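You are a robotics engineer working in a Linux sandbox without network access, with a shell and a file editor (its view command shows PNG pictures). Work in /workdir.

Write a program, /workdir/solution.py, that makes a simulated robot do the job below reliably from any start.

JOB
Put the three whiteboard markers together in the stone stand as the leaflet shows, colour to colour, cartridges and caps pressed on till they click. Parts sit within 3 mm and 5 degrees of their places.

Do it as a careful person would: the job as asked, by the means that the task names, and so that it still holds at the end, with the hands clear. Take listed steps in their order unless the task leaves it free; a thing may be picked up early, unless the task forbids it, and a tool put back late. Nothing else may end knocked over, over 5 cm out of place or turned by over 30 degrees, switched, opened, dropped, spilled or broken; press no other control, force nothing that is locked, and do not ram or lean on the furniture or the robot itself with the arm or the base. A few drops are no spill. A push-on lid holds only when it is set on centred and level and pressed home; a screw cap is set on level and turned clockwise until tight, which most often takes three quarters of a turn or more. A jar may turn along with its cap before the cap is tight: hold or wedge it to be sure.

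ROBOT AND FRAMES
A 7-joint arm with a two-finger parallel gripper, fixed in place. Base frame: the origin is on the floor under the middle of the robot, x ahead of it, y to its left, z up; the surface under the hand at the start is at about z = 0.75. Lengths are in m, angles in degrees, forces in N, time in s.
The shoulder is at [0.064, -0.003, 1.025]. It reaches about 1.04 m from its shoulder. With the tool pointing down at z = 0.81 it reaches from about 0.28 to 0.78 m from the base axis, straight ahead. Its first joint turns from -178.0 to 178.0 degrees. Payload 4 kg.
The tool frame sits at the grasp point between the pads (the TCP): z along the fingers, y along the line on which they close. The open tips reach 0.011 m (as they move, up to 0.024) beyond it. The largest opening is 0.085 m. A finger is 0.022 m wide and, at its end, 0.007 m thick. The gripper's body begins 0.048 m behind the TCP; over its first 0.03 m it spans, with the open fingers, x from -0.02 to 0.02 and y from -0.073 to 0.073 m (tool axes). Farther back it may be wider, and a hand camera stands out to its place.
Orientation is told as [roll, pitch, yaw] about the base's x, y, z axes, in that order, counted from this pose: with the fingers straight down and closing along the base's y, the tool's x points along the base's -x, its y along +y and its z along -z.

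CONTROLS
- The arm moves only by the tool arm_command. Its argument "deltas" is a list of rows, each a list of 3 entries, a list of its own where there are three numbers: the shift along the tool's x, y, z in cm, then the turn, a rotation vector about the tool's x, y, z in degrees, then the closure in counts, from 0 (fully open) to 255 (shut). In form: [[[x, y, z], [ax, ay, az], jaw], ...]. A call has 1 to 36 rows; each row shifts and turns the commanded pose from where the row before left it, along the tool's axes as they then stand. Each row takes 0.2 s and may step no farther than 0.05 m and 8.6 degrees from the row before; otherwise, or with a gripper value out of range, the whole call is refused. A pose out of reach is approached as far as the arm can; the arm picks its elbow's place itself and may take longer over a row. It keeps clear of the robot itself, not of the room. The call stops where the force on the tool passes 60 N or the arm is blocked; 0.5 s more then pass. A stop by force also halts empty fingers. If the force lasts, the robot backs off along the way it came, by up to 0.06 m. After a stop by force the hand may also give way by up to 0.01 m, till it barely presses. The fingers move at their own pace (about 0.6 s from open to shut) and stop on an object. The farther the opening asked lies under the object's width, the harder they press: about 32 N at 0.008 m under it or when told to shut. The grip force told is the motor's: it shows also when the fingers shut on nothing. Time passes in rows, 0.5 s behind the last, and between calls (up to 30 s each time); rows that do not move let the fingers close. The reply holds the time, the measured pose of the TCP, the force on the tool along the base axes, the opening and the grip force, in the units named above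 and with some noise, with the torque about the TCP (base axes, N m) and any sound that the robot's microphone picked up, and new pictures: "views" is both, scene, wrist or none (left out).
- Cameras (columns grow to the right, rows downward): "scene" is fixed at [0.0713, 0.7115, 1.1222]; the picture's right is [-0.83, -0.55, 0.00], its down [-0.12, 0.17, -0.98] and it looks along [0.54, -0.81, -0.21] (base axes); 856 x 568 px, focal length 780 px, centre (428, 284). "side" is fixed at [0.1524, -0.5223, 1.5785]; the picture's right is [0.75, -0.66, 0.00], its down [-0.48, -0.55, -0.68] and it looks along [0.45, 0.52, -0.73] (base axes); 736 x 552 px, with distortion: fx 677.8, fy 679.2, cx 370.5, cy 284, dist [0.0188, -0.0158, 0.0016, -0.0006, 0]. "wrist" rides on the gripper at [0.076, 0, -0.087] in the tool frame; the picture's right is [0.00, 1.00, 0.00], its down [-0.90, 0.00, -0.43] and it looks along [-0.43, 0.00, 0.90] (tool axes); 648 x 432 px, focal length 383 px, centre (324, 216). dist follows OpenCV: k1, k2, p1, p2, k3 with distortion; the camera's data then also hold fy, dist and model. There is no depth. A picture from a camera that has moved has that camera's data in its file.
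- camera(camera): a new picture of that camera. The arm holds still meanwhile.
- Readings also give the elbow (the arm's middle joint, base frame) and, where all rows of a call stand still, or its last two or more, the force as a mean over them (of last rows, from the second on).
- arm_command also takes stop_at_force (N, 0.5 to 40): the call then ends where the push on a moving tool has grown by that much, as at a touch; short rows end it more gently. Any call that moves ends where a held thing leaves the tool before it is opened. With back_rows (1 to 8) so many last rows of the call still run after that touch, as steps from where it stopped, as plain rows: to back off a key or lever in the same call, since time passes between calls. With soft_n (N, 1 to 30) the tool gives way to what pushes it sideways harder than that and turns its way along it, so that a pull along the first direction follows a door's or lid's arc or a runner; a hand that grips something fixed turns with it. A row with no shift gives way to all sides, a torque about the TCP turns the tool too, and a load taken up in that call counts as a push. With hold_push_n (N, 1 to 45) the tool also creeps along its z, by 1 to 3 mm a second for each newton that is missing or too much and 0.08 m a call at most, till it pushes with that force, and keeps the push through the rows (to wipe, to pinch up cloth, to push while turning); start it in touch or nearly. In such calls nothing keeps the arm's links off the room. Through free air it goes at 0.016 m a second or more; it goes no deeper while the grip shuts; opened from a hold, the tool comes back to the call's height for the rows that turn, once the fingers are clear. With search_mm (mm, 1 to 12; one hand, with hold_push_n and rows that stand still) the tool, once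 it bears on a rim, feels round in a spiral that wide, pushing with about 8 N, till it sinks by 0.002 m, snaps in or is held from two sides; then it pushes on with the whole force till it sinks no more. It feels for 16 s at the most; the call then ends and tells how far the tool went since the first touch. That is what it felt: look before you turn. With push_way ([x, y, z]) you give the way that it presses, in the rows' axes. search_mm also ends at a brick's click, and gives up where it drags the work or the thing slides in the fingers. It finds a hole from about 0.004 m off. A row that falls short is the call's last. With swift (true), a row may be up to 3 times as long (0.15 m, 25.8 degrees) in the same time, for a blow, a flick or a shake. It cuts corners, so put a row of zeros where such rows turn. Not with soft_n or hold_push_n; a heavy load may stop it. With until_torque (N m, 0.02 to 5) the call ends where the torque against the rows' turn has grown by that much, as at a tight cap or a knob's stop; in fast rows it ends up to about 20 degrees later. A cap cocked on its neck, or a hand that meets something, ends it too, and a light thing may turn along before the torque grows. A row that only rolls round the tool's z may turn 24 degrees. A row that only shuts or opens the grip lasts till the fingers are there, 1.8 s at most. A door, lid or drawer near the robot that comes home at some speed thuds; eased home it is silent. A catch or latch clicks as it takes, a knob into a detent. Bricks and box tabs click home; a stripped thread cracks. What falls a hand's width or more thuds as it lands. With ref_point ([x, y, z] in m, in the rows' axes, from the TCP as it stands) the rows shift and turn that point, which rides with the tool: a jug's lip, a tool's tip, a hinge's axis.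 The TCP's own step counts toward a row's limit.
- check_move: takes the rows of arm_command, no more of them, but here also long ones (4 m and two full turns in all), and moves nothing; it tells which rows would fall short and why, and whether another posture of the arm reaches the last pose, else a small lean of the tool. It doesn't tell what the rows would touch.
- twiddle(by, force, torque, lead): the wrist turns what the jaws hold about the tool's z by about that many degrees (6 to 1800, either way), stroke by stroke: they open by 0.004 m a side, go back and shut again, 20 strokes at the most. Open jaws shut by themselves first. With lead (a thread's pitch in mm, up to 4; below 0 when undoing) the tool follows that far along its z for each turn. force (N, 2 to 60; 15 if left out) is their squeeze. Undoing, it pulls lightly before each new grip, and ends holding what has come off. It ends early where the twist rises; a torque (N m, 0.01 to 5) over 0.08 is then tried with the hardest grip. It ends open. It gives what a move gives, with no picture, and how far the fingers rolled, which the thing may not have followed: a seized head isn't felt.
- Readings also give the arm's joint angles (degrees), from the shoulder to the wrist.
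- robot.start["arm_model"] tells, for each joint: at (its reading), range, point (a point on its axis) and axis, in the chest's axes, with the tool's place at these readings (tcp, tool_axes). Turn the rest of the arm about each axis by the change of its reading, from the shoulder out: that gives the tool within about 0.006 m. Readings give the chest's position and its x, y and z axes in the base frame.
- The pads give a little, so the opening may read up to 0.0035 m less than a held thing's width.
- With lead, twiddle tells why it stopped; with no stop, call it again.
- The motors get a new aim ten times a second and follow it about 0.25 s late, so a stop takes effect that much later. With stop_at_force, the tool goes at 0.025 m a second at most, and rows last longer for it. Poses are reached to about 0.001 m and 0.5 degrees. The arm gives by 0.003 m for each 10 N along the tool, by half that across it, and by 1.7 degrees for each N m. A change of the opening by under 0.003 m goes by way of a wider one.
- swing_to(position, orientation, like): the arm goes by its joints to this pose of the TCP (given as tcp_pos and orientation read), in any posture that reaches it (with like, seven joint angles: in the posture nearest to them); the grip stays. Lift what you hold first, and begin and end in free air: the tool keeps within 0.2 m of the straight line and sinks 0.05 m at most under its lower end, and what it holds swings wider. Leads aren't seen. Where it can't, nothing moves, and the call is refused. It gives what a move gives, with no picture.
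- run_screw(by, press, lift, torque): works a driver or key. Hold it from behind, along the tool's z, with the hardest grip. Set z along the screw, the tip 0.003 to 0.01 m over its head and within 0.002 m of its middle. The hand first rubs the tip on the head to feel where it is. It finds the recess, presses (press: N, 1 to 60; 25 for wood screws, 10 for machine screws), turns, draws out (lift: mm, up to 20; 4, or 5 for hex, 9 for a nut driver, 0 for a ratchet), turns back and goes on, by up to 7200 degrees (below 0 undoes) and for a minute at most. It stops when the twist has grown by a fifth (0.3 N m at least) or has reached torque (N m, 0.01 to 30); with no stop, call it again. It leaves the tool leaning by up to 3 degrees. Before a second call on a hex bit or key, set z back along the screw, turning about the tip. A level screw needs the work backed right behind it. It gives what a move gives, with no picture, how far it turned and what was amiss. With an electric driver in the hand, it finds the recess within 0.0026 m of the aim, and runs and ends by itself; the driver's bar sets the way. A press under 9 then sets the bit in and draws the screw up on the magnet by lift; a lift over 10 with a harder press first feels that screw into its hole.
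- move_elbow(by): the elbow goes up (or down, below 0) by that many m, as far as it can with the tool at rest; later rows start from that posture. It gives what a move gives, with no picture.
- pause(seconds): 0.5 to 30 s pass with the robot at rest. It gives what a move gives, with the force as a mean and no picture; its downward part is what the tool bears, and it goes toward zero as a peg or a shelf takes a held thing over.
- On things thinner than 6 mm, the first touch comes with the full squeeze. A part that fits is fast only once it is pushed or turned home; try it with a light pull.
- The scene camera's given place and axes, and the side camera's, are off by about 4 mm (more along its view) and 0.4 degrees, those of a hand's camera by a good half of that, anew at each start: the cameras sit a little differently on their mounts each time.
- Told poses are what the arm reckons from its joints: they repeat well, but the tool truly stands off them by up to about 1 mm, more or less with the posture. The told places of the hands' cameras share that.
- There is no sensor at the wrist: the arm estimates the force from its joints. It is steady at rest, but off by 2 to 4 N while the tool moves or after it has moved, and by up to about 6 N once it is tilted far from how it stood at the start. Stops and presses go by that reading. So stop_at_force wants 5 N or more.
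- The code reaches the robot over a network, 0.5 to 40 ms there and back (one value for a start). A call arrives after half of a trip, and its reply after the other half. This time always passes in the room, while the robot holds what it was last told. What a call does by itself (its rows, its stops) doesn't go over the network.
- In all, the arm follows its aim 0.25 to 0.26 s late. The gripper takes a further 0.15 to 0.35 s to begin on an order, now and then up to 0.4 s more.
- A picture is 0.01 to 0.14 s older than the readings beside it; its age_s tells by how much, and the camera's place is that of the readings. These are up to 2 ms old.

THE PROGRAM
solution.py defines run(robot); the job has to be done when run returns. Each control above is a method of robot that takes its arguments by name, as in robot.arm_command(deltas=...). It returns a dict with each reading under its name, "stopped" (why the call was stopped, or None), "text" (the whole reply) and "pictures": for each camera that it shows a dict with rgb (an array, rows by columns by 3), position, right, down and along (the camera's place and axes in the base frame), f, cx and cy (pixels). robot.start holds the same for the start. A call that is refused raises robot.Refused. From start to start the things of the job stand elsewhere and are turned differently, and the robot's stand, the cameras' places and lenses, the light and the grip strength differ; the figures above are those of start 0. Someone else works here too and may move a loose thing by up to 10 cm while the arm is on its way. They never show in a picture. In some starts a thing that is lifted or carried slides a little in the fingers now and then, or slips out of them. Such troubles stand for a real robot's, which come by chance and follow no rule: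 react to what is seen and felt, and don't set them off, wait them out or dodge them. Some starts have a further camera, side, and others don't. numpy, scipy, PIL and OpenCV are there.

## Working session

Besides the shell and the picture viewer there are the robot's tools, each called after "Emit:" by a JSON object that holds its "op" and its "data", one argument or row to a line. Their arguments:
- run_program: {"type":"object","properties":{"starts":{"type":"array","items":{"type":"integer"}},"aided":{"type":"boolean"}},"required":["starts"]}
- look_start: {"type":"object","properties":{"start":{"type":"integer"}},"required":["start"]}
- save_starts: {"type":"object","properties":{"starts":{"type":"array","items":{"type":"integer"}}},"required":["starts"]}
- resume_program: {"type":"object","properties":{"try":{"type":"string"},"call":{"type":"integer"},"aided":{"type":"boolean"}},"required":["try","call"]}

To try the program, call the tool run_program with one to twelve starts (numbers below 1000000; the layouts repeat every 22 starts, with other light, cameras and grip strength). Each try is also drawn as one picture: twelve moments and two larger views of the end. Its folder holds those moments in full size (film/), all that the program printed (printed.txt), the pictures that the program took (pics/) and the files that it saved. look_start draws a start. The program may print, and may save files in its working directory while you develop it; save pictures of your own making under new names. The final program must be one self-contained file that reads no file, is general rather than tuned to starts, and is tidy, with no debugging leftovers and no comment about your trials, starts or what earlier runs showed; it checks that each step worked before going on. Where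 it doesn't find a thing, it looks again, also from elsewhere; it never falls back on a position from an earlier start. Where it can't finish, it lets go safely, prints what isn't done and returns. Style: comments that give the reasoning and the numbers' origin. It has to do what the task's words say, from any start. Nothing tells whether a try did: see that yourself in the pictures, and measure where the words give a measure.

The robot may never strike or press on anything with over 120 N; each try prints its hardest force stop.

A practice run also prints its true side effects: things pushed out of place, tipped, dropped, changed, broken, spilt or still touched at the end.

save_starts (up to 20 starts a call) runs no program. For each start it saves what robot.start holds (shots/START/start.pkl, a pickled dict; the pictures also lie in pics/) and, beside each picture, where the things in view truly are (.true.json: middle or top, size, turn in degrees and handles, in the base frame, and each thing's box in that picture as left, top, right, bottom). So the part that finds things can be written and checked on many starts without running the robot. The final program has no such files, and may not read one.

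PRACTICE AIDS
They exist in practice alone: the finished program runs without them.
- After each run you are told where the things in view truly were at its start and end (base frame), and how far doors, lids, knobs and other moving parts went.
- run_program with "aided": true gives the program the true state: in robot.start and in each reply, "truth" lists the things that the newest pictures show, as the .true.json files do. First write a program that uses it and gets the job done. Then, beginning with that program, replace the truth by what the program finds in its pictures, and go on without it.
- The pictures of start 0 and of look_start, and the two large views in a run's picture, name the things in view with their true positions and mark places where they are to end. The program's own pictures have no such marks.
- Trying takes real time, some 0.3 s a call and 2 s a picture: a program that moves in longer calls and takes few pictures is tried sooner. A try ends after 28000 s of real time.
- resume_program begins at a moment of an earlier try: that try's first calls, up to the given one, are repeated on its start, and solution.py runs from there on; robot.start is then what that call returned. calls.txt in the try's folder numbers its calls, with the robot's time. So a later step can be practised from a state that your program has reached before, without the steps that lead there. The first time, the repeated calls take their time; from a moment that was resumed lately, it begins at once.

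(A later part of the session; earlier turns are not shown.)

Emit:
{"op": "run_program", "data": {
  "starts": [222,223,227,228,230,236,233,238,221,225,229,232],
  "aided": true
}}

```text
start 222: the program ran to its end; ended at 628 s after 411 calls; force stops 0; side effects: none; picture: runs/019_start222/film.png
truly, at the start (base frame, m): black marker barrel middle [0.73, 0.145, 0.806], turned -90.0 degrees; red marker barrel middle [0.73, 0.09, 0.806], turned -90.0 degrees; blue marker barrel middle [0.73, 0.2, 0.806], turned -90.0 degrees; black ink cartridge middle [0.79, -0.34, 0.817], turned -90.0 degrees; black ribbed cap middle [0.648, -0.151, 0.781], turned -141.0 degrees; red ink cartridge middle [0.79, -0.23, 0.817], turned -90.0 degrees; red ribbed cap middle [0.579, 0.024, 0.759], turned -109.0 degrees; blue ink cartridge middle [0.79, -0.285, 0.817], turned -90.0 degrees; blue ribbed cap middle [0.766, 0.079, 0.781], turned 140.0 degrees; wooden bead middle [0.636, 0.308, 0.771], turned -90.0 degrees; wooden bead middle [0.645, 0.321, 0.771], turned 35.0 degrees; wooden bead middle [0.65, 0.301, 0.771], turned -65.0 degrees; wooden bead middle [0.65, 0.335, 0.771], turned 160.0 degrees; wooden bead middle [0.659, 0.314, 0.771], turned 60.0 degrees
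truly, at the end (base frame, m): black marker barrel middle [0.75, -0.01, 0.816], turned -151.0 degrees; red marker barrel middle [0.75, -0.07, 0.816], turned -93.0 degrees; blue marker barrel middle [0.75, -0.13, 0.816], turned -105.0 degrees; black ink cartridge middle [0.75, -0.01, 0.842], turned -45.0 degrees; black ribbed cap middle [0.75, -0.01, 0.889], turned -127.0 degrees; red ink cartridge middle [0.75, -0.07, 0.842], turned -45.0 degrees; red ribbed cap middle [0.75, -0.07, 0.889], turned 175.0 degrees; blue ink cartridge middle [0.75, -0.13, 0.842], turned -75.0 degrees; blue ribbed cap middle [0.75, -0.13, 0.889], turned 124.0 degrees; stone marker stand middle [0.75, -0.07, 0.78], turned -90.0 degrees; marker work board middle [0.75, -0.07, 0.768], turned -90.0 degrees
truly, parts that move: paper drawer slides from 0 (shut) to 300 (open) mm: 0 at the start, 0 to 0 on the way, 0 at the end; case lid turns from 0 (shut) to 170 (open) degrees: -0 at the start, -0 to -0 on the way, -0 at the end; pen drawer slides from 0 (shut) to 300 (open) mm: 0 at the start, 0 to 0 on the way, 0 at the end
Trouble: the red cap is not where it was a moment ago.
All three markers are together.

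start 223: the program ran to its end; ended at 535 s after 353 calls; force stops 0; side effects: none; picture: runs/019_start223/film.png
truly, at the start (base frame, m): black marker barrel middle [0.63, 0.195, 0.806], turned -90.0 degrees; red marker barrel middle [0.63, 0.14, 0.806], turned -90.0 degrees; blue marker barrel middle [0.63, 0.25, 0.806], turned -90.0 degrees; black ink cartridge middle [0.69, -0.29, 0.817], turned -90.0 degrees; black ribbed cap middle [0.514, -0.363, 0.759], turned 168.0 degrees; red ink cartridge middle [0.69, -0.18, 0.817], turned -90.0 degrees; red ribbed cap middle [0.737, -0.019, 0.781], turned 64.0 degrees; blue ink cartridge middle [0.69, -0.235, 0.817], turned -90.0 degrees; blue ribbed cap middle [0.649, -0.24, 0.781], turned 31.0 degrees; stone marker stand middle [0.65, -0.02, 0.78], turned -90.0 degrees; marker work board middle [0.65, -0.02, 0.768], turned -90.0 degrees; wooden bead middle [0.593, 0.33, 0.771], turned 10.0 degrees; wooden bead middle [0.579, 0.337, 0.771], turned -14.0 degrees; wooden bead middle [0.565, 0.344, 0.771], turned -40.0 degrees; wooden bead middle [0.55, 0.351, 0.771], turned -65.0 degrees
truly, at the end (base frame, m): black marker barrel middle [0.65, 0.04, 0.816], turned -151.0 degrees; red marker barrel middle [0.651, -0.02, 0.816], turned -105.0 degrees; blue marker barrel middle [0.65, -0.08, 0.816], turned -105.0 degrees; black ink cartridge middle [0.65, 0.04, 0.842], turned -45.0 degrees; black ribbed cap middle [0.65, 0.04, 0.889], turned -105.0 degrees; red ink cartridge middle [0.651, -0.02, 0.842], turned -45.0 degrees; red ribbed cap middle [0.651, -0.02, 0.889], turned 65.0 degrees; blue ink cartridge middle [0.65, -0.08, 0.842], turned -75.0 degrees; blue ribbed cap middle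 [0.65, -0.08, 0.889], turned 31.0 degrees; stone marker stand middle [0.65, -0.02, 0.78], turned -90.0 degrees; marker work board middle [0.65, -0.02, 0.768], turned -90.0 degrees; marker leaflet middle [0.902, -0.01, 0.883], turned -90.0 degrees
truly, parts that move: paper drawer slides from 0 (shut) to 300 (open) mm: 0 at the start, 0 to 0 on the way, 0 at the end; binder clip lever turns from 0 (shut) to 38 (open) degrees: -0 at the start, -0 to -0 on the way, -0 at the end; case lid turns from 0 (shut) to 170 (open) degrees: -0 at the start, -0 to -0 on the way, -0 at the end
All three markers are together.

start 227: the program ran to its end; ended at 591 s after 390 calls; force stops 0; side effects: none; picture: runs/019_start227/film.png
truly, at the start (base frame, m): black marker barrel middle [0.58, 0.245, 0.806], turned -90.0 degrees; red marker barrel middle [0.58, 0.19, 0.806], turned -90.0 degrees; blue marker barrel middle [0.58, 0.3, 0.806], turned -90.0 degrees; black ink cartridge middle [0.64, -0.24, 0.817], turned -90.0 degrees; black ribbed cap middle [0.728, -0.329, 0.772], turned -94.0 degrees; red ink cartridge middle [0.64, -0.13, 0.817], turned -90.0 degrees; red ribbed cap middle [0.426, 0.057, 0.759], turned -89.0 degrees; blue ink cartridge middle [0.64, -0.185, 0.817], turned -90.0 degrees; blue ribbed cap middle [0.716, 0.107, 0.781], turned -126.0 degrees; stone marker stand middle [0.6, 0.03, 0.78], turned -90.0 degrees; marker work board middle [0.6, 0.03, 0.768], turned -90.0 degrees; marker leaflet middle [0.852, 0.04, 0.883], turned -90.0 degrees; paper drawer middle [0.389, -0.148, 0.649], slid to 0.0 (shut 0.0, open 0.3)
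truly, at the end (base frame, m): black marker barrel middle [0.6, 0.09, 0.816], turned -155.0 degrees; red marker barrel middle [0.6, 0.03, 0.816], turned -105.0 degrees; blue marker barrel middle [0.6, -0.03, 0.816], turned -119.0 degrees; black ink cartridge middle [0.6, 0.09, 0.842], turned -30.0 degrees; black ribbed cap middle [0.6, 0.09, 0.889], turned -49.0 degrees; red ink cartridge middle [0.6, 0.03, 0.842], turned -45.0 degrees; red ribbed cap middle [0.6, 0.03, 0.889], turned 150.0 degrees; blue ink cartridge middle [0.6, -0.03, 0.842], turned -75.0 degrees; blue ribbed cap middle [0.6, -0.03, 0.889], turned -141.0 degrees; stone marker stand middle [0.6, 0.03, 0.78], turned -90.0 degrees; marker work board middle [0.6, 0.03, 0.768], turned -90.0 degrees; marker leaflet middle [0.852, 0.04, 0.883], turned -90.0 degrees
truly, parts that move: paper drawer slides from 0 (shut) to 300 (open) mm: 0 at the start, 0 to 0 on the way, 0 at the end; binder clip lever turns from 0 (shut) to 38 (open) degrees: -0 at the start, -0 to -0 on the way, -0 at the end; case lid turns from 0 (shut) to 170 (open) degrees: -0 at the start, -0 to -0 on the way, -0 at the end
All three markers are together.

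start 228: the program ran to its end; ended at 549 s after 362 calls; force stops 0; side effects: none; picture: runs/019_start228/film.png
truly, at the start (base frame, m): black marker barrel middle [0.63, 0.245, 0.806], turned -90.0 degrees; red marker barrel middle [0.63, 0.19, 0.806], turned -90.0 degrees; blue marker barrel middle [0.63, 0.3, 0.806], turned -90.0 degrees; black ink cartridge middle [0.69, -0.24, 0.817], turned -90.0 degrees; black ribbed cap middle [0.573, -0.029, 0.781], turned 20.0 degrees; red ink cartridge middle [0.69, -0.13, 0.817], turned -90.0 degrees; red ribbed cap middle [0.618, -0.178, 0.781], turned -115.0 degrees; blue ink cartridge middle [0.69, -0.185, 0.817], turned -90.0 degrees; blue ribbed cap middle [0.574, -0.31, 0.764], turned 30.0 degrees; wooden bead middle [0.536, 0.408, 0.771], turned -90.0 degrees; wooden bead middle [0.55, 0.401, 0.771], turned -65.0 degrees; wooden bead middle [0.565, 0.394, 0.771], turned -40.0 degrees; wooden bead middle [0.579, 0.387, 0.771], turned -14.0 degrees; wooden bead middle [0.593, 0.38, 0.771], turned 10.0 degrees; wooden bead middle [0.545, 0.421, 0.771], turned 35.0 degrees; wooden bead middle [0.559, 0.414, 0.771], turned 60.0 degrees
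truly, at the end (base frame, m): black marker barrel middle [0.649, 0.09, 0.816], turned -136.0 degrees; red marker barrel middle [0.65, 0.03, 0.816], turned -105.0 degrees; blue marker barrel middle [0.649, -0.03, 0.816], turned -119.0 degrees; black ink cartridge middle [0.649, 0.09, 0.842], turned -30.0 degrees; black ribbed cap middle [0.649, 0.09, 0.889], turned 33.0 degrees; red ink cartridge middle [0.65, 0.03, 0.842], turned -45.0 degrees; red ribbed cap middle [0.65, 0.03, 0.889], turned -101.0 degrees; blue ink cartridge middle [0.649, -0.03, 0.842], turned -75.0 degrees; blue ribbed cap middle [0.649, -0.03, 0.889], turned -14.0 degrees; stone marker stand middle [0.65, 0.03, 0.78], turned -90.0 degrees; marker work board middle [0.65, 0.03, 0.768], turned -90.0 degrees; marker leaflet middle [0.902, 0.04, 0.883], turned -90.0 degrees
truly, parts that move: paper drawer slides from 0 (shut) to 300 (open) mm: 0 at the start, 0 to 0 on the way, 0 at the end; binder clip lever turns from 0 (shut) to 38 (open) degrees: -0 at the start, -0 to -0 on the way, -0 at the end; case lid turns from 0 (shut) to 170 (open) degrees: -0 at the start, -0 to -0 on the way, -0 at the end
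All three markers are together.

start 230: the program ran to its end; ended at 617 s after 417 calls; force stops 0; side effects: none; picture: runs/019_start230/film.png
truly, at the start (base frame, m): black marker barrel middle [0.63, 0.195, 0.806], turned -90.0 degrees; red marker barrel middle [0.63, 0.14, 0.806], turned -90.0 degrees; blue marker barrel middle [0.63, 0.25, 0.806], turned -90.0 degrees; black ink cartridge middle [0.69, -0.29, 0.817], turned -90.0 degrees; black ribbed cap middle [0.63, -0.247, 0.781], turned 171.0 degrees; red ink cartridge middle [0.69, -0.18, 0.817], turned -90.0 degrees; red ribbed cap middle [0.737, -0.362, 0.759], turned -2.0 degrees; blue ink cartridge middle [0.69, -0.235, 0.817], turned -90.0 degrees; blue ribbed cap middle [0.746, 0.087, 0.781], turned 41.0 degrees; stone marker stand middle [0.65, -0.02, 0.78], turned -90.0 degrees; marker work board middle [0.65, -0.02, 0.768], turned -90.0 degrees; wooden bead middle [0.593, 0.33, 0.771], turned 10.0 degrees; wooden bead middle [0.579, 0.337, 0.771], turned -14.0 degrees; wooden bead middle [0.565, 0.344, 0.771], turned -40.0 degrees; wooden bead middle [0.55, 0.351, 0.771], turned -65.0 degrees; wooden bead middle [0.536, 0.358, 0.771], turned -90.0 degrees
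truly, at the end (base frame, m): black marker barrel middle [0.65, 0.04, 0.816], turned -150.0 degrees; red marker barrel middle [0.65, -0.021, 0.816], turned -105.0 degrees; blue marker barrel middle [0.649, -0.08, 0.816], turned -106.0 degrees; black ink cartridge middle [0.65, 0.04, 0.842], turned -45.0 degrees; black ribbed cap middle [0.65, 0.04, 0.889], turned -175.0 degrees; red ink cartridge middle [0.65, -0.021, 0.842], turned -45.0 degrees; red ribbed cap middle [0.65, -0.021, 0.889], turned 135.0 degrees; blue ink cartridge middle [0.649, -0.08, 0.842], turned -76.0 degrees; blue ribbed cap middle [0.649, -0.08, 0.889], turned 26.0 degrees; stone marker stand middle [0.65, -0.02, 0.78], turned -90.0 degrees; marker work board middle [0.65, -0.02, 0.768], turned -90.0 degrees; marker leaflet middle [0.902, -0.01, 0.883], turned -90.0 degrees
truly, parts that move: paper drawer slides from 0 (shut) to 300 (open) mm: 0 at the start, 0 to 0 on the way, 0 at the end; case lid turns from 0 (shut) to 170 (open) degrees: -0 at the start, -0 to -0 on the way, -0 at the end; upper notebook cover turns from 0 (shut) to 178 (open) degrees: -0 at the start, -0 to -0 on the way, -0 at the end; binder clip lever turns from 0 (shut) to 38 (open) degrees: -0 at the start, -0 to -0 on the way, -0 at the end
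All three markers are together.

start 236: the program ran to its end; ended at 568 s after 398 calls; force stops 0; side effects: none; picture: runs/019_start236/film.png
truly, at the start (base frame, m): black marker barrel middle [0.58, 0.445, 0.806], turned -90.0 degrees; red marker barrel middle [0.58, 0.39, 0.806], turned -90.0 degrees; blue marker barrel middle [0.58, 0.5, 0.806], turned -90.0 degrees; black ink cartridge middle [0.64, -0.04, 0.817], turned -90.0 degrees; black ribbed cap middle [0.714, -0.001, 0.781], turned 140.0 degrees; red ink cartridge middle [0.64, 0.07, 0.817], turned -90.0 degrees; red ribbed cap middle [0.458, -0.114, 0.759], turned -18.0 degrees; blue ink cartridge middle [0.64, 0.015, 0.817], turned -90.0 degrees; blue ribbed cap middle [0.489, 0.066, 0.781], turned 28.0 degrees; scribble pad middle [0.545, -0.2, 0.754], turned -98.0 degrees; stone marker stand middle [0.6, 0.23, 0.78], turned -90.0 degrees; marker work board middle [0.6, 0.23, 0.768], turned -90.0 degrees; paper drawer middle [0.389, 0.052, 0.649], slid to 0.0 (shut 0.0, open 0.3)
truly, at the end (base frame, m): black marker barrel middle [0.6, 0.29, 0.816], turned -120.0 degrees; red marker barrel middle [0.6, 0.23, 0.816], turned -105.0 degrees; blue marker barrel middle [0.6, 0.17, 0.816], turned -117.0 degrees; black ink cartridge middle [0.6, 0.29, 0.842], turned -15.0 degrees; black ribbed cap middle [0.6, 0.29, 0.889], turned 170.0 degrees; red ink cartridge middle [0.6, 0.23, 0.842], turned -105.0 degrees; red ribbed cap middle [0.6, 0.23, 0.889], turned 105.0 degrees; blue ink cartridge middle [0.6, 0.17, 0.842], turned -83.0 degrees; blue ribbed cap middle [0.6, 0.17, 0.889], turned 28.0 degrees; stone marker stand middle [0.6, 0.23, 0.78], turned -90.0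 degrees; scribble pad middle [0.545, -0.2, 0.754], turned -98.0 degrees; marker work board middle [0.6, 0.23, 0.768], turned -90.0 degrees
truly, parts that move: paper drawer slides from 0 (shut) to 300 (open) mm: 0 at the start, 0 to 0 on the way, 0 at the end; case lid turns from 0 (shut) to 170 (open) degrees: -0 at the start, -0 to -0 on the way, -0 at the end
All three markers are together.

start 233: the program ran to its end; ended at 531 s after 370 calls; force stops 0; side effects: none; picture: runs/019_start233/film.png
truly, at the start (base frame, m): black marker barrel middle [0.58, 0.195, 0.806], turned -90.0 degrees; red marker barrel middle [0.58, 0.14, 0.806], turned -90.0 degrees; blue marker barrel middle [0.58, 0.25, 0.806], turned -90.0 degrees; black ink cartridge middle [0.64, -0.29, 0.817], turned -90.0 degrees; black ribbed cap middle [0.545, -0.239, 0.781], turned 150.0 degrees; red ink cartridge middle [0.64, -0.18, 0.817], turned -90.0 degrees; red ribbed cap middle [0.482, -0.216, 0.781], turned -173.0 degrees; blue ink cartridge middle [0.64, -0.235, 0.817], turned -90.0 degrees; blue ribbed cap middle [0.479, -0.337, 0.781], turned 83.0 degrees; wooden bead middle [0.5, 0.351, 0.771], turned -65.0 degrees; wooden bead middle [0.515, 0.344, 0.771], turned -40.0 degrees; wooden bead middle [0.529, 0.337, 0.771], turned -14.0 degrees; wooden bead middle [0.486, 0.358, 0.771], turned -90.0 degrees; wooden bead middle [0.543, 0.33, 0.771], turned 10.0 degrees; wooden bead middle [0.523, 0.357, 0.771], turned 85.0 degrees; wooden bead middle [0.509, 0.364, 0.771], turned 60.0 degrees
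truly, at the end (base frame, m): black marker barrel middle [0.599, 0.04, 0.816], turned -152.0 degrees; red marker barrel middle [0.6, -0.021, 0.816], turned -104.0 degrees; blue marker barrel middle [0.6, -0.081, 0.816], turned -138.0 degrees; black ink cartridge middle [0.599, 0.04, 0.842], turned -45.0 degrees; black ribbed cap middle [0.599, 0.04, 0.889], turned 165.0 degrees; red ink cartridge middle [0.6, -0.021, 0.842], turned -44.0 degrees; red ribbed cap middle [0.6, -0.021, 0.889], turned -142.0 degrees; blue ink cartridge middle [0.6, -0.081, 0.842], turned -75.0 degrees; blue ribbed cap middle [0.6, -0.081, 0.889], turned 113.0 degrees; stone marker stand middle [0.6, -0.02, 0.78], turned -90.0 degrees; marker work board middle [0.6, -0.02, 0.768], turned -90.0 degrees; marker leaflet middle [0.852, -0.01, 0.883], turned -90.0 degrees
truly, parts that move: paper drawer slides from 0 (shut) to 300 (open) mm: 0 at the start, 0 to 0 on the way, 0 at the end; binder clip lever turns from 0 (shut) to 38 (open) degrees: -0 at the start, -0 to -0 on the way, -0 at the end; case lid turns from 0 (shut) to 170 (open) degrees: -0 at the start, -0 to -0 on the way, -0 at the end
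All three markers are together.

start 238: the program ran to its end; ended at 533 s after 375 calls; force stops 0; side effects: none; picture: runs/019_start238/film.png
truly, at the start (base frame, m): black marker barrel middle [0.73, 0.145, 0.806], turned -90.0 degrees; red marker barrel middle [0.73, 0.09, 0.806], turned -90.0 degrees; blue marker barrel middle [0.73, 0.2, 0.806], turned -90.0 degrees; black ink cartridge middle [0.79, -0.34, 0.817], turned -90.0 degrees; black ribbed cap middle [0.576, -0.039, 0.772], turned -159.0 degrees; red ink cartridge middle [0.79, -0.23, 0.817], turned -90.0 degrees; red ribbed cap middle [0.618, -0.073, 0.781], turned -19.0 degrees; blue ink cartridge middle [0.79, -0.285, 0.817], turned -90.0 degrees; blue ribbed cap middle [0.652, -0.068, 0.781], turned -177.0 degrees
truly, at the end (base frame, m): black marker barrel middle [0.75, -0.01, 0.816], turned -150.0 degrees; red marker barrel middle [0.75, -0.071, 0.816], turned -88.0 degrees; blue marker barrel middle [0.75, -0.131, 0.816], turned -106.0 degrees; black ink cartridge middle [0.75, -0.01, 0.842], turned -48.0 degrees; black ribbed cap middle [0.75, -0.01, 0.889], turned -160.0 degrees; red ink cartridge middle [0.75, -0.071, 0.842], turned -45.0 degrees; red ribbed cap middle [0.75, -0.071, 0.889], turned -18.0 degrees; blue ink cartridge middle [0.75, -0.131, 0.842], turned -76.0 degrees; blue ribbed cap middle [0.75, -0.131, 0.889], turned -147.0 degrees; stone marker stand middle [0.75, -0.07, 0.78], turned -90.0 degrees; marker work board middle [0.75, -0.07, 0.768], turned -90.0 degrees
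truly, parts that move: paper drawer slides from 0 (shut) to 300 (open) mm: 0 at the start, 0 to 0 on the way, 0 at the end; binder clip lever turns from 0 (shut) to 38 (open) degrees: -0 at the start, -0 to -0 on the way, -0 at the end; case lid turns from 0 (shut) to 170 (open) degrees: -0 at the start, -0 to -0 on the way, -0 at the end
All three markers are together.

start 221: the program ran to its end; ended at 501 s after 343 calls; force stops 0; side effects: none; picture: runs/019_start221/film.png
truly, at the start (base frame, m): black marker barrel middle [0.58, 0.195, 0.806], turned -90.0 degrees; red marker barrel middle [0.58, 0.14, 0.806], turned -90.0 degrees; blue marker barrel middle [0.58, 0.25, 0.806], turned -90.0 degrees; black ink cartridge middle [0.64, -0.29, 0.817], turned -90.0 degrees; black ribbed cap middle [0.693, -0.314, 0.781], turned -16.0 degrees; red ink cartridge middle [0.64, -0.18, 0.817], turned -90.0 degrees; red ribbed cap middle [0.728, -0.135, 0.781], turned 123.0 degrees; blue ink cartridge middle [0.64, -0.235, 0.817], turned -90.0 degrees; blue ribbed cap middle [0.501, -0.076, 0.781], turned -156.0 degrees; stone marker stand middle [0.6, -0.02, 0.78], turned -90.0 degrees; marker work board middle [0.6, -0.02, 0.768], turned -90.0 degrees; marker leaflet middle [0.852, -0.01, 0.883], turned -90.0 degrees; paper drawer middle [0.389, -0.198, 0.649], slid to 0.0 (shut 0.0, open 0.3)
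truly, at the end (base frame, m): black marker barrel middle [0.6, 0.04, 0.816], turned -153.0 degrees; red marker barrel middle [0.601, -0.02, 0.816], turned -105.0 degrees; blue marker barrel middle [0.6, -0.08, 0.816], turned -120.0 degrees; black ink cartridge middle [0.6, 0.04, 0.842], turned -45.0 degrees; black ribbed cap middle [0.6, 0.04, 0.889], turned 14.0 degrees; red ink cartridge middle [0.601, -0.02, 0.842], turned -45.0 degrees; red ribbed cap middle [0.601, -0.02, 0.889], turned 137.0 degrees; blue ink cartridge middle [0.6, -0.08, 0.842], turned -75.0 degrees; blue ribbed cap middle [0.6, -0.08, 0.889], turned -126.0 degrees; stone marker stand middle [0.6, -0.02, 0.78], turned -90.0 degrees; marker work board middle [0.6, -0.02, 0.768], turned -90.0 degrees; marker leaflet middle [0.852, -0.01, 0.883], turned -90.0 degrees
truly, parts that move: paper drawer slides from 0 (shut) to 300 (open) mm: 0 at the start, 0 to 0 on the way, 0 at the end; binder clip lever turns from 0 (shut) to 38 (open) degrees: -0 at the start, -0 to -0 on the way, -0 at the end; case lid turns from 0 (shut) to 170 (open) degrees: -0 at the start, -0 to -0 on the way, -0 at the end
All three markers are together.

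start 225: the program ran to its end; ended at 509 s after 351 calls; force stops 0; side effects: none; picture: runs/019_start225/film.png
truly, at the start (base frame, m): black marker barrel middle [0.58, 0.145, 0.806], turned -90.0 degrees; red marker barrel middle [0.58, 0.09, 0.806], turned -90.0 degrees; blue marker barrel middle [0.58, 0.2, 0.806], turned -90.0 degrees; black ink cartridge middle [0.64, -0.34, 0.817], turned -90.0 degrees; black ribbed cap middle [0.725, -0.208, 0.781], turned -6.0 degrees; red ink cartridge middle [0.64, -0.23, 0.817], turned -90.0 degrees; red ribbed cap middle [0.581, -0.376, 0.781], turned 164.0 degrees; blue ink cartridge middle [0.64, -0.285, 0.817], turned -90.0 degrees; blue ribbed cap middle [0.52, -0.017, 0.781], turned 68.0 degrees; stone marker stand middle [0.6, -0.07, 0.78], turned -90.0 degrees
truly, at the end (base frame, m): black marker barrel middle [0.6, -0.011, 0.816], turned -151.0 degrees; red marker barrel middle [0.599, -0.07, 0.816], turned -103.0 degrees; blue marker barrel middle [0.599, -0.13, 0.816], turned -104.0 degrees; black ink cartridge middle [0.6, -0.011, 0.842], turned -45.0 degrees; black ribbed cap middle [0.6, -0.011, 0.889], turned 10.0 degrees; red ink cartridge middle [0.599, -0.07, 0.842], turned -45.0 degrees; red ribbed cap middle [0.599, -0.07, 0.889], turned -165.0 degrees; blue ink cartridge middle [0.599, -0.13, 0.842], turned -72.0 degrees; blue ribbed cap middle [0.599, -0.13, 0.889], turned 99.0 degrees; stone marker stand middle [0.6, -0.07, 0.78], turned -90.0 degrees; marker work board middle [0.6, -0.07, 0.768], turned -90.0 degrees; marker leaflet middle [0.852, -0.06, 0.883], turned -90.0 degrees; wooden bead middle [0.543, 0.28, 0.771], turned 10.0 degrees; wooden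 bead middle [0.529, 0.287, 0.771], turned -14.0 degrees; wooden bead middle [0.551, 0.293, 0.771], turned 135.0 degrees; wooden bead middle [0.515, 0.294, 0.771], turned -40.0 degrees
truly, parts that move: paper drawer slides from 0 (shut) to 300 (open) mm: 0 at the start, 0 to 0 on the way, 0 at the end; binder clip lever turns from 0 (shut) to 38 (open) degrees: -0 at the start, -0 to -0 on the way, -0 at the end; case lid turns from 0 (shut) to 170 (open) degrees: -0 at the start, -0 to -0 on the way, -0 at the end
All three markers are together.

start 229: the program ran to its end; ended at 586 s after 414 calls; force stops 0; side effects: none; picture: runs/019_start229/film.png
truly, at the start (base frame, m): black marker barrel middle [0.68, 0.195, 0.806], turned -90.0 degrees; red marker barrel middle [0.68, 0.14, 0.806], turned -90.0 degrees; blue marker barrel middle [0.68, 0.25, 0.806], turned -90.0 degrees; black ink cartridge middle [0.74, -0.29, 0.817], turned -90.0 degrees; black ribbed cap middle [0.694, -0.363, 0.772], turned 50.0 degrees; red ink cartridge middle [0.74, -0.18, 0.817], turned -90.0 degrees; red ribbed cap middle [0.523, -0.274, 0.772], turned 112.0 degrees; blue ink cartridge middle [0.74, -0.235, 0.817], turned -90.0 degrees; blue ribbed cap middle [0.663, -0.209, 0.781], turned -80.0 degrees
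truly, at the end (base frame, m): black marker barrel middle [0.7, 0.04, 0.816], turned -153.0 degrees; red marker barrel middle [0.701, -0.02, 0.816], turned -106.0 degrees; blue marker barrel middle [0.7, -0.081, 0.816], turned -106.0 degrees; black ink cartridge middle [0.7, 0.04, 0.842], turned -45.0 degrees; black ribbed cap middle [0.7, 0.04, 0.889], turned 79.0 degrees; red ink cartridge middle [0.701, -0.02, 0.842], turned -46.0 degrees; red ribbed cap middle [0.701, -0.02, 0.889], turned 139.0 degrees; blue ink cartridge middle [0.7, -0.081, 0.842], turned -68.0 degrees; blue ribbed cap middle [0.7, -0.081, 0.889], turned -66.0 degrees; stone marker stand middle [0.7, -0.02, 0.78], turned -90.0 degrees; marker work board middle [0.7, -0.02, 0.768], turned -90.0 degrees
truly, parts that move: paper drawer slides from 0 (shut) to 300 (open) mm: 0 at the start, 0 to 0 on the way, 0 at the end; binder clip lever turns from 0 (shut) to 38 (open) degrees: -0 at the start, -0 to -0 on the way, -0 at the end; case lid turns from 0 (shut) to 170 (open) degrees: -0 at the start, -0 to -0 on the way, -0 at the end
Trouble: the blue cartridge slipped out of the fingers.
All three markers are together.

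start 232: the program ran to its end; ended at 533 s after 366 calls; force stops 0; side effects: none; picture: runs/019_start232/film.png
truly, at the start (base frame, m): black marker barrel middle [0.68, 0.245, 0.806], turned -90.0 degrees; red marker barrel middle [0.68, 0.19, 0.806], turned -90.0 degrees; blue marker barrel middle [0.68, 0.3, 0.806], turned -90.0 degrees; black ink cartridge middle [0.74, -0.24, 0.817], turned -90.0 degrees; black ribbed cap middle [0.68, -0.248, 0.781], turned -81.0 degrees; red ink cartridge middle [0.74, -0.13, 0.817], turned -90.0 degrees; red ribbed cap middle [0.602, -0.082, 0.781], turned -37.0 degrees; blue ink cartridge middle [0.74, -0.185, 0.817], turned -90.0 degrees; blue ribbed cap middle [0.775, -0.222, 0.781], turned 68.0 degrees; stone marker stand middle [0.7, 0.03, 0.78], turned -90.0 degrees; marker work board middle [0.7, 0.03, 0.768], turned -90.0 degrees
truly, at the end (base frame, m): black marker barrel middle [0.7, 0.09, 0.816], turned -150.0 degrees; red marker barrel middle [0.7, 0.03, 0.816], turned -105.0 degrees; blue marker barrel middle [0.7, -0.03, 0.816], turned -119.0 degrees; black ink cartridge middle [0.7, 0.09, 0.842], turned -45.0 degrees; black ribbed cap middle [0.7, 0.09, 0.889], turned -66.0 degrees; red ink cartridge middle [0.7, 0.03, 0.842], turned -44.0 degrees; red ribbed cap middle [0.7, 0.029, 0.889], turned -21.0 degrees; blue ink cartridge middle [0.7, -0.03, 0.842], turned -75.0 degrees; blue ribbed cap middle [0.7, -0.03, 0.889], turned 69.0 degrees; stone marker stand middle [0.7, 0.03, 0.78], turned -90.0 degrees; marker work board middle [0.7, 0.03, 0.768], turned -90.0 degrees
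truly, parts that move: paper drawer slides from 0 (shut) to 300 (open) mm: 0 at the start, 0 to 0 on the way, 0 at the end; binder clip lever turns from 0 (shut) to 38 (open) degrees: -0 at the start, -0 to -0 on the way, -0 at the end; case lid turns from 0 (shut) to 170 (open) degrees: -0 at the start, -0 to -0 on the way, -0 at the end
All three markers are together.
```

```bash
cd /workdir; grep -n -B8 -A8 "Trouble" runs/019_start222/out.txt | cut -c1-200; echo; grep -n -B6 -A12 "Trouble" runs/019_start229/out.txt | cut -c1-200; cat dev/moves.py
```

```text
79-[280]    move True short [-0.1  0.2  6.5] F [-2.7 -0.5  8.4]  
80-[281]    move True short [-0.3 -0.4  8.6] F [-4.1 -1.5 11. ] snap 
81-[282]    move True short [-1.1 -0.3 -0.7] F [-3.3 -1.1  0.1]  
82-[283]  pressed, click True
83-[287] t977 confirm black cap share 0.69 like 0.19 err[-0.4  0.  -0.2] tilt0.6/0 [-0.5 -0.  -0.1]
84-[295] t1001 confirm red cap share 0.85 like 0.91 err[ 0.8  0.1 -0.8] tilt90.0/91 False
85-  mouth: share 0.85/0.73 hollow 0.23/-0.55 bearing 172 tilt 90
86-[296]  plan slant 12 roll 169 lean 78 open 30 room 101.9 direct 1
87:Trouble: the red cap is not where it was a moment ago.
88-[307] t1043 confirm red cap share 0.07 like 0.00 None None
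89-  joints [53.8, 10.9, 65.5, 95.7, -16.9, 55.9, 15.9]
90-[311] unwind -> [-2.7, 7.2, -3.0, 94.1, 0.7, 53.9, -0.6]
91-[317] search red cap (0.13, 0.13) ['err[ 0.4 -0.4  0.4] tilt91.1/91', 'err[-6.1 12.2  8.7] tilt1.5/91', 'err[  3.3 -10.6  11.3] tilt5.0/91']
92-[325] t1085 confirm red cap share 0.83 like 0.95 err[ 0.2 -0.1  0.4] tilt90.9/91 False
93-  mouth: share 0.83/0.74 hollow 0.54/-0.34 bearing -68 tilt 91
94-[326]  plan slant 13 roll -78 lean 78 open 30 room 116.6 direct 1
95-[339]  gripped share 0.90 gap 18.5

61-[225]  pressed, click True
62-[229] t888 confirm red cartridge share 0.53 like 0.89 err[-0.1  0.2 -1.3] tilt0.2/0 [ 0.8 -0.4 -0.9]
63-[233] t895 confirm blue cartridge share 0.70 like 0.71 err[ 0.5  0.5 -0.5] tilt0.1/0 False
64-[234]  plan slant 10 roll 3 lean 10 open 30 room 56.6 direct 1
65-[249]  gripped share 0.84 gap 13.2
66-[252]    move False short [-0.2  0.3  1. ] F [ 0.5 -0.4 -0.8]  stopped in row 11: the held thing left the tool; t
67:Trouble: the blue cartridge slipped out of the fingers.
68-[257] t930 confirm blue cartridge share 0.03 like 0.00 None None
69-[265] search blue cartridge (0.13, 0.13) ['err[ 0.3  0.7 -0.3] tilt0.5/0']
70-[269] t954 confirm blue cartridge share 0.54 like 0.62 err[ 0.6  0.7 -0.2] tilt0.7/0 False
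71-[270]  plan slant 11 roll -4 lean 10 open 30 room 11.7 direct 1
72-[278]  gripped share 0.77 gap 13.5
73-[284]  held share 0.77 dfoot [-2.6  0.8 -0.7] dtilt [0.3 1. ] err[ 0.2  1.1 -1.4] tilt1.1/1
74-[284]  held share 0.81 dfoot [-2.5  0.9 -0.6] dtilt [0.3 1.1] 
75-[284]  mouth heading -0 share 0.71 [ 0.7  0.2 61.9]
76-[288]    move True short [ 0.1 -0.1 -0.5] F [ 0.7 -1.7  0.1]  
77-[289]    move False short [ 0.8 -0.3  6.7] F [ 1.6 -1.7  0.9] snap 
78-[290]  pressed, click True
79-[294] t1017 confirm blue cartridge share 0.60 like 0.89 err[ 0.2  0.2 -2.1] tilt0.1/0 [-1.  -0.5 -1.8]
import pickle,sys,numpy as np
for d in sys.argv[1:]:
    L=pickle.load(open(d+'/log.pkl','rb')); last={}; gap=0.085; print(d)
    held=False
    for i,(t,r) in enumerate(L):
        gap=r.get('finger_gap',gap)
        for x in r.get('truth',[]) or []:
            if 'centre' not in x or 'bead' in x['name']: continue
            c=np.array(x['centre']); n=x['name']
            if n in last and np.linalg.norm(c-last[n][1])>0.004:
                P=np.array([q.get('tcp_pos',[9,9,9]) for _,q in L[last[n][0]:i+1]]); G=np.array([q.get('finger_gap',1) for _,q in L[last[n][0]:i+1]])
                dist=np.linalg.norm(P-last[n][1],axis=1)
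                if not ((dist<0.075)&(G<0.0205)).any() and last[n][1][2]<0.8: print('  ',n,'calls',last[n][0],i,last[n][1],'->',c,'tilt',x.get('tilt'),'min tcp dist %.3f'%dist.min())
            last[n]=(i,c)
```

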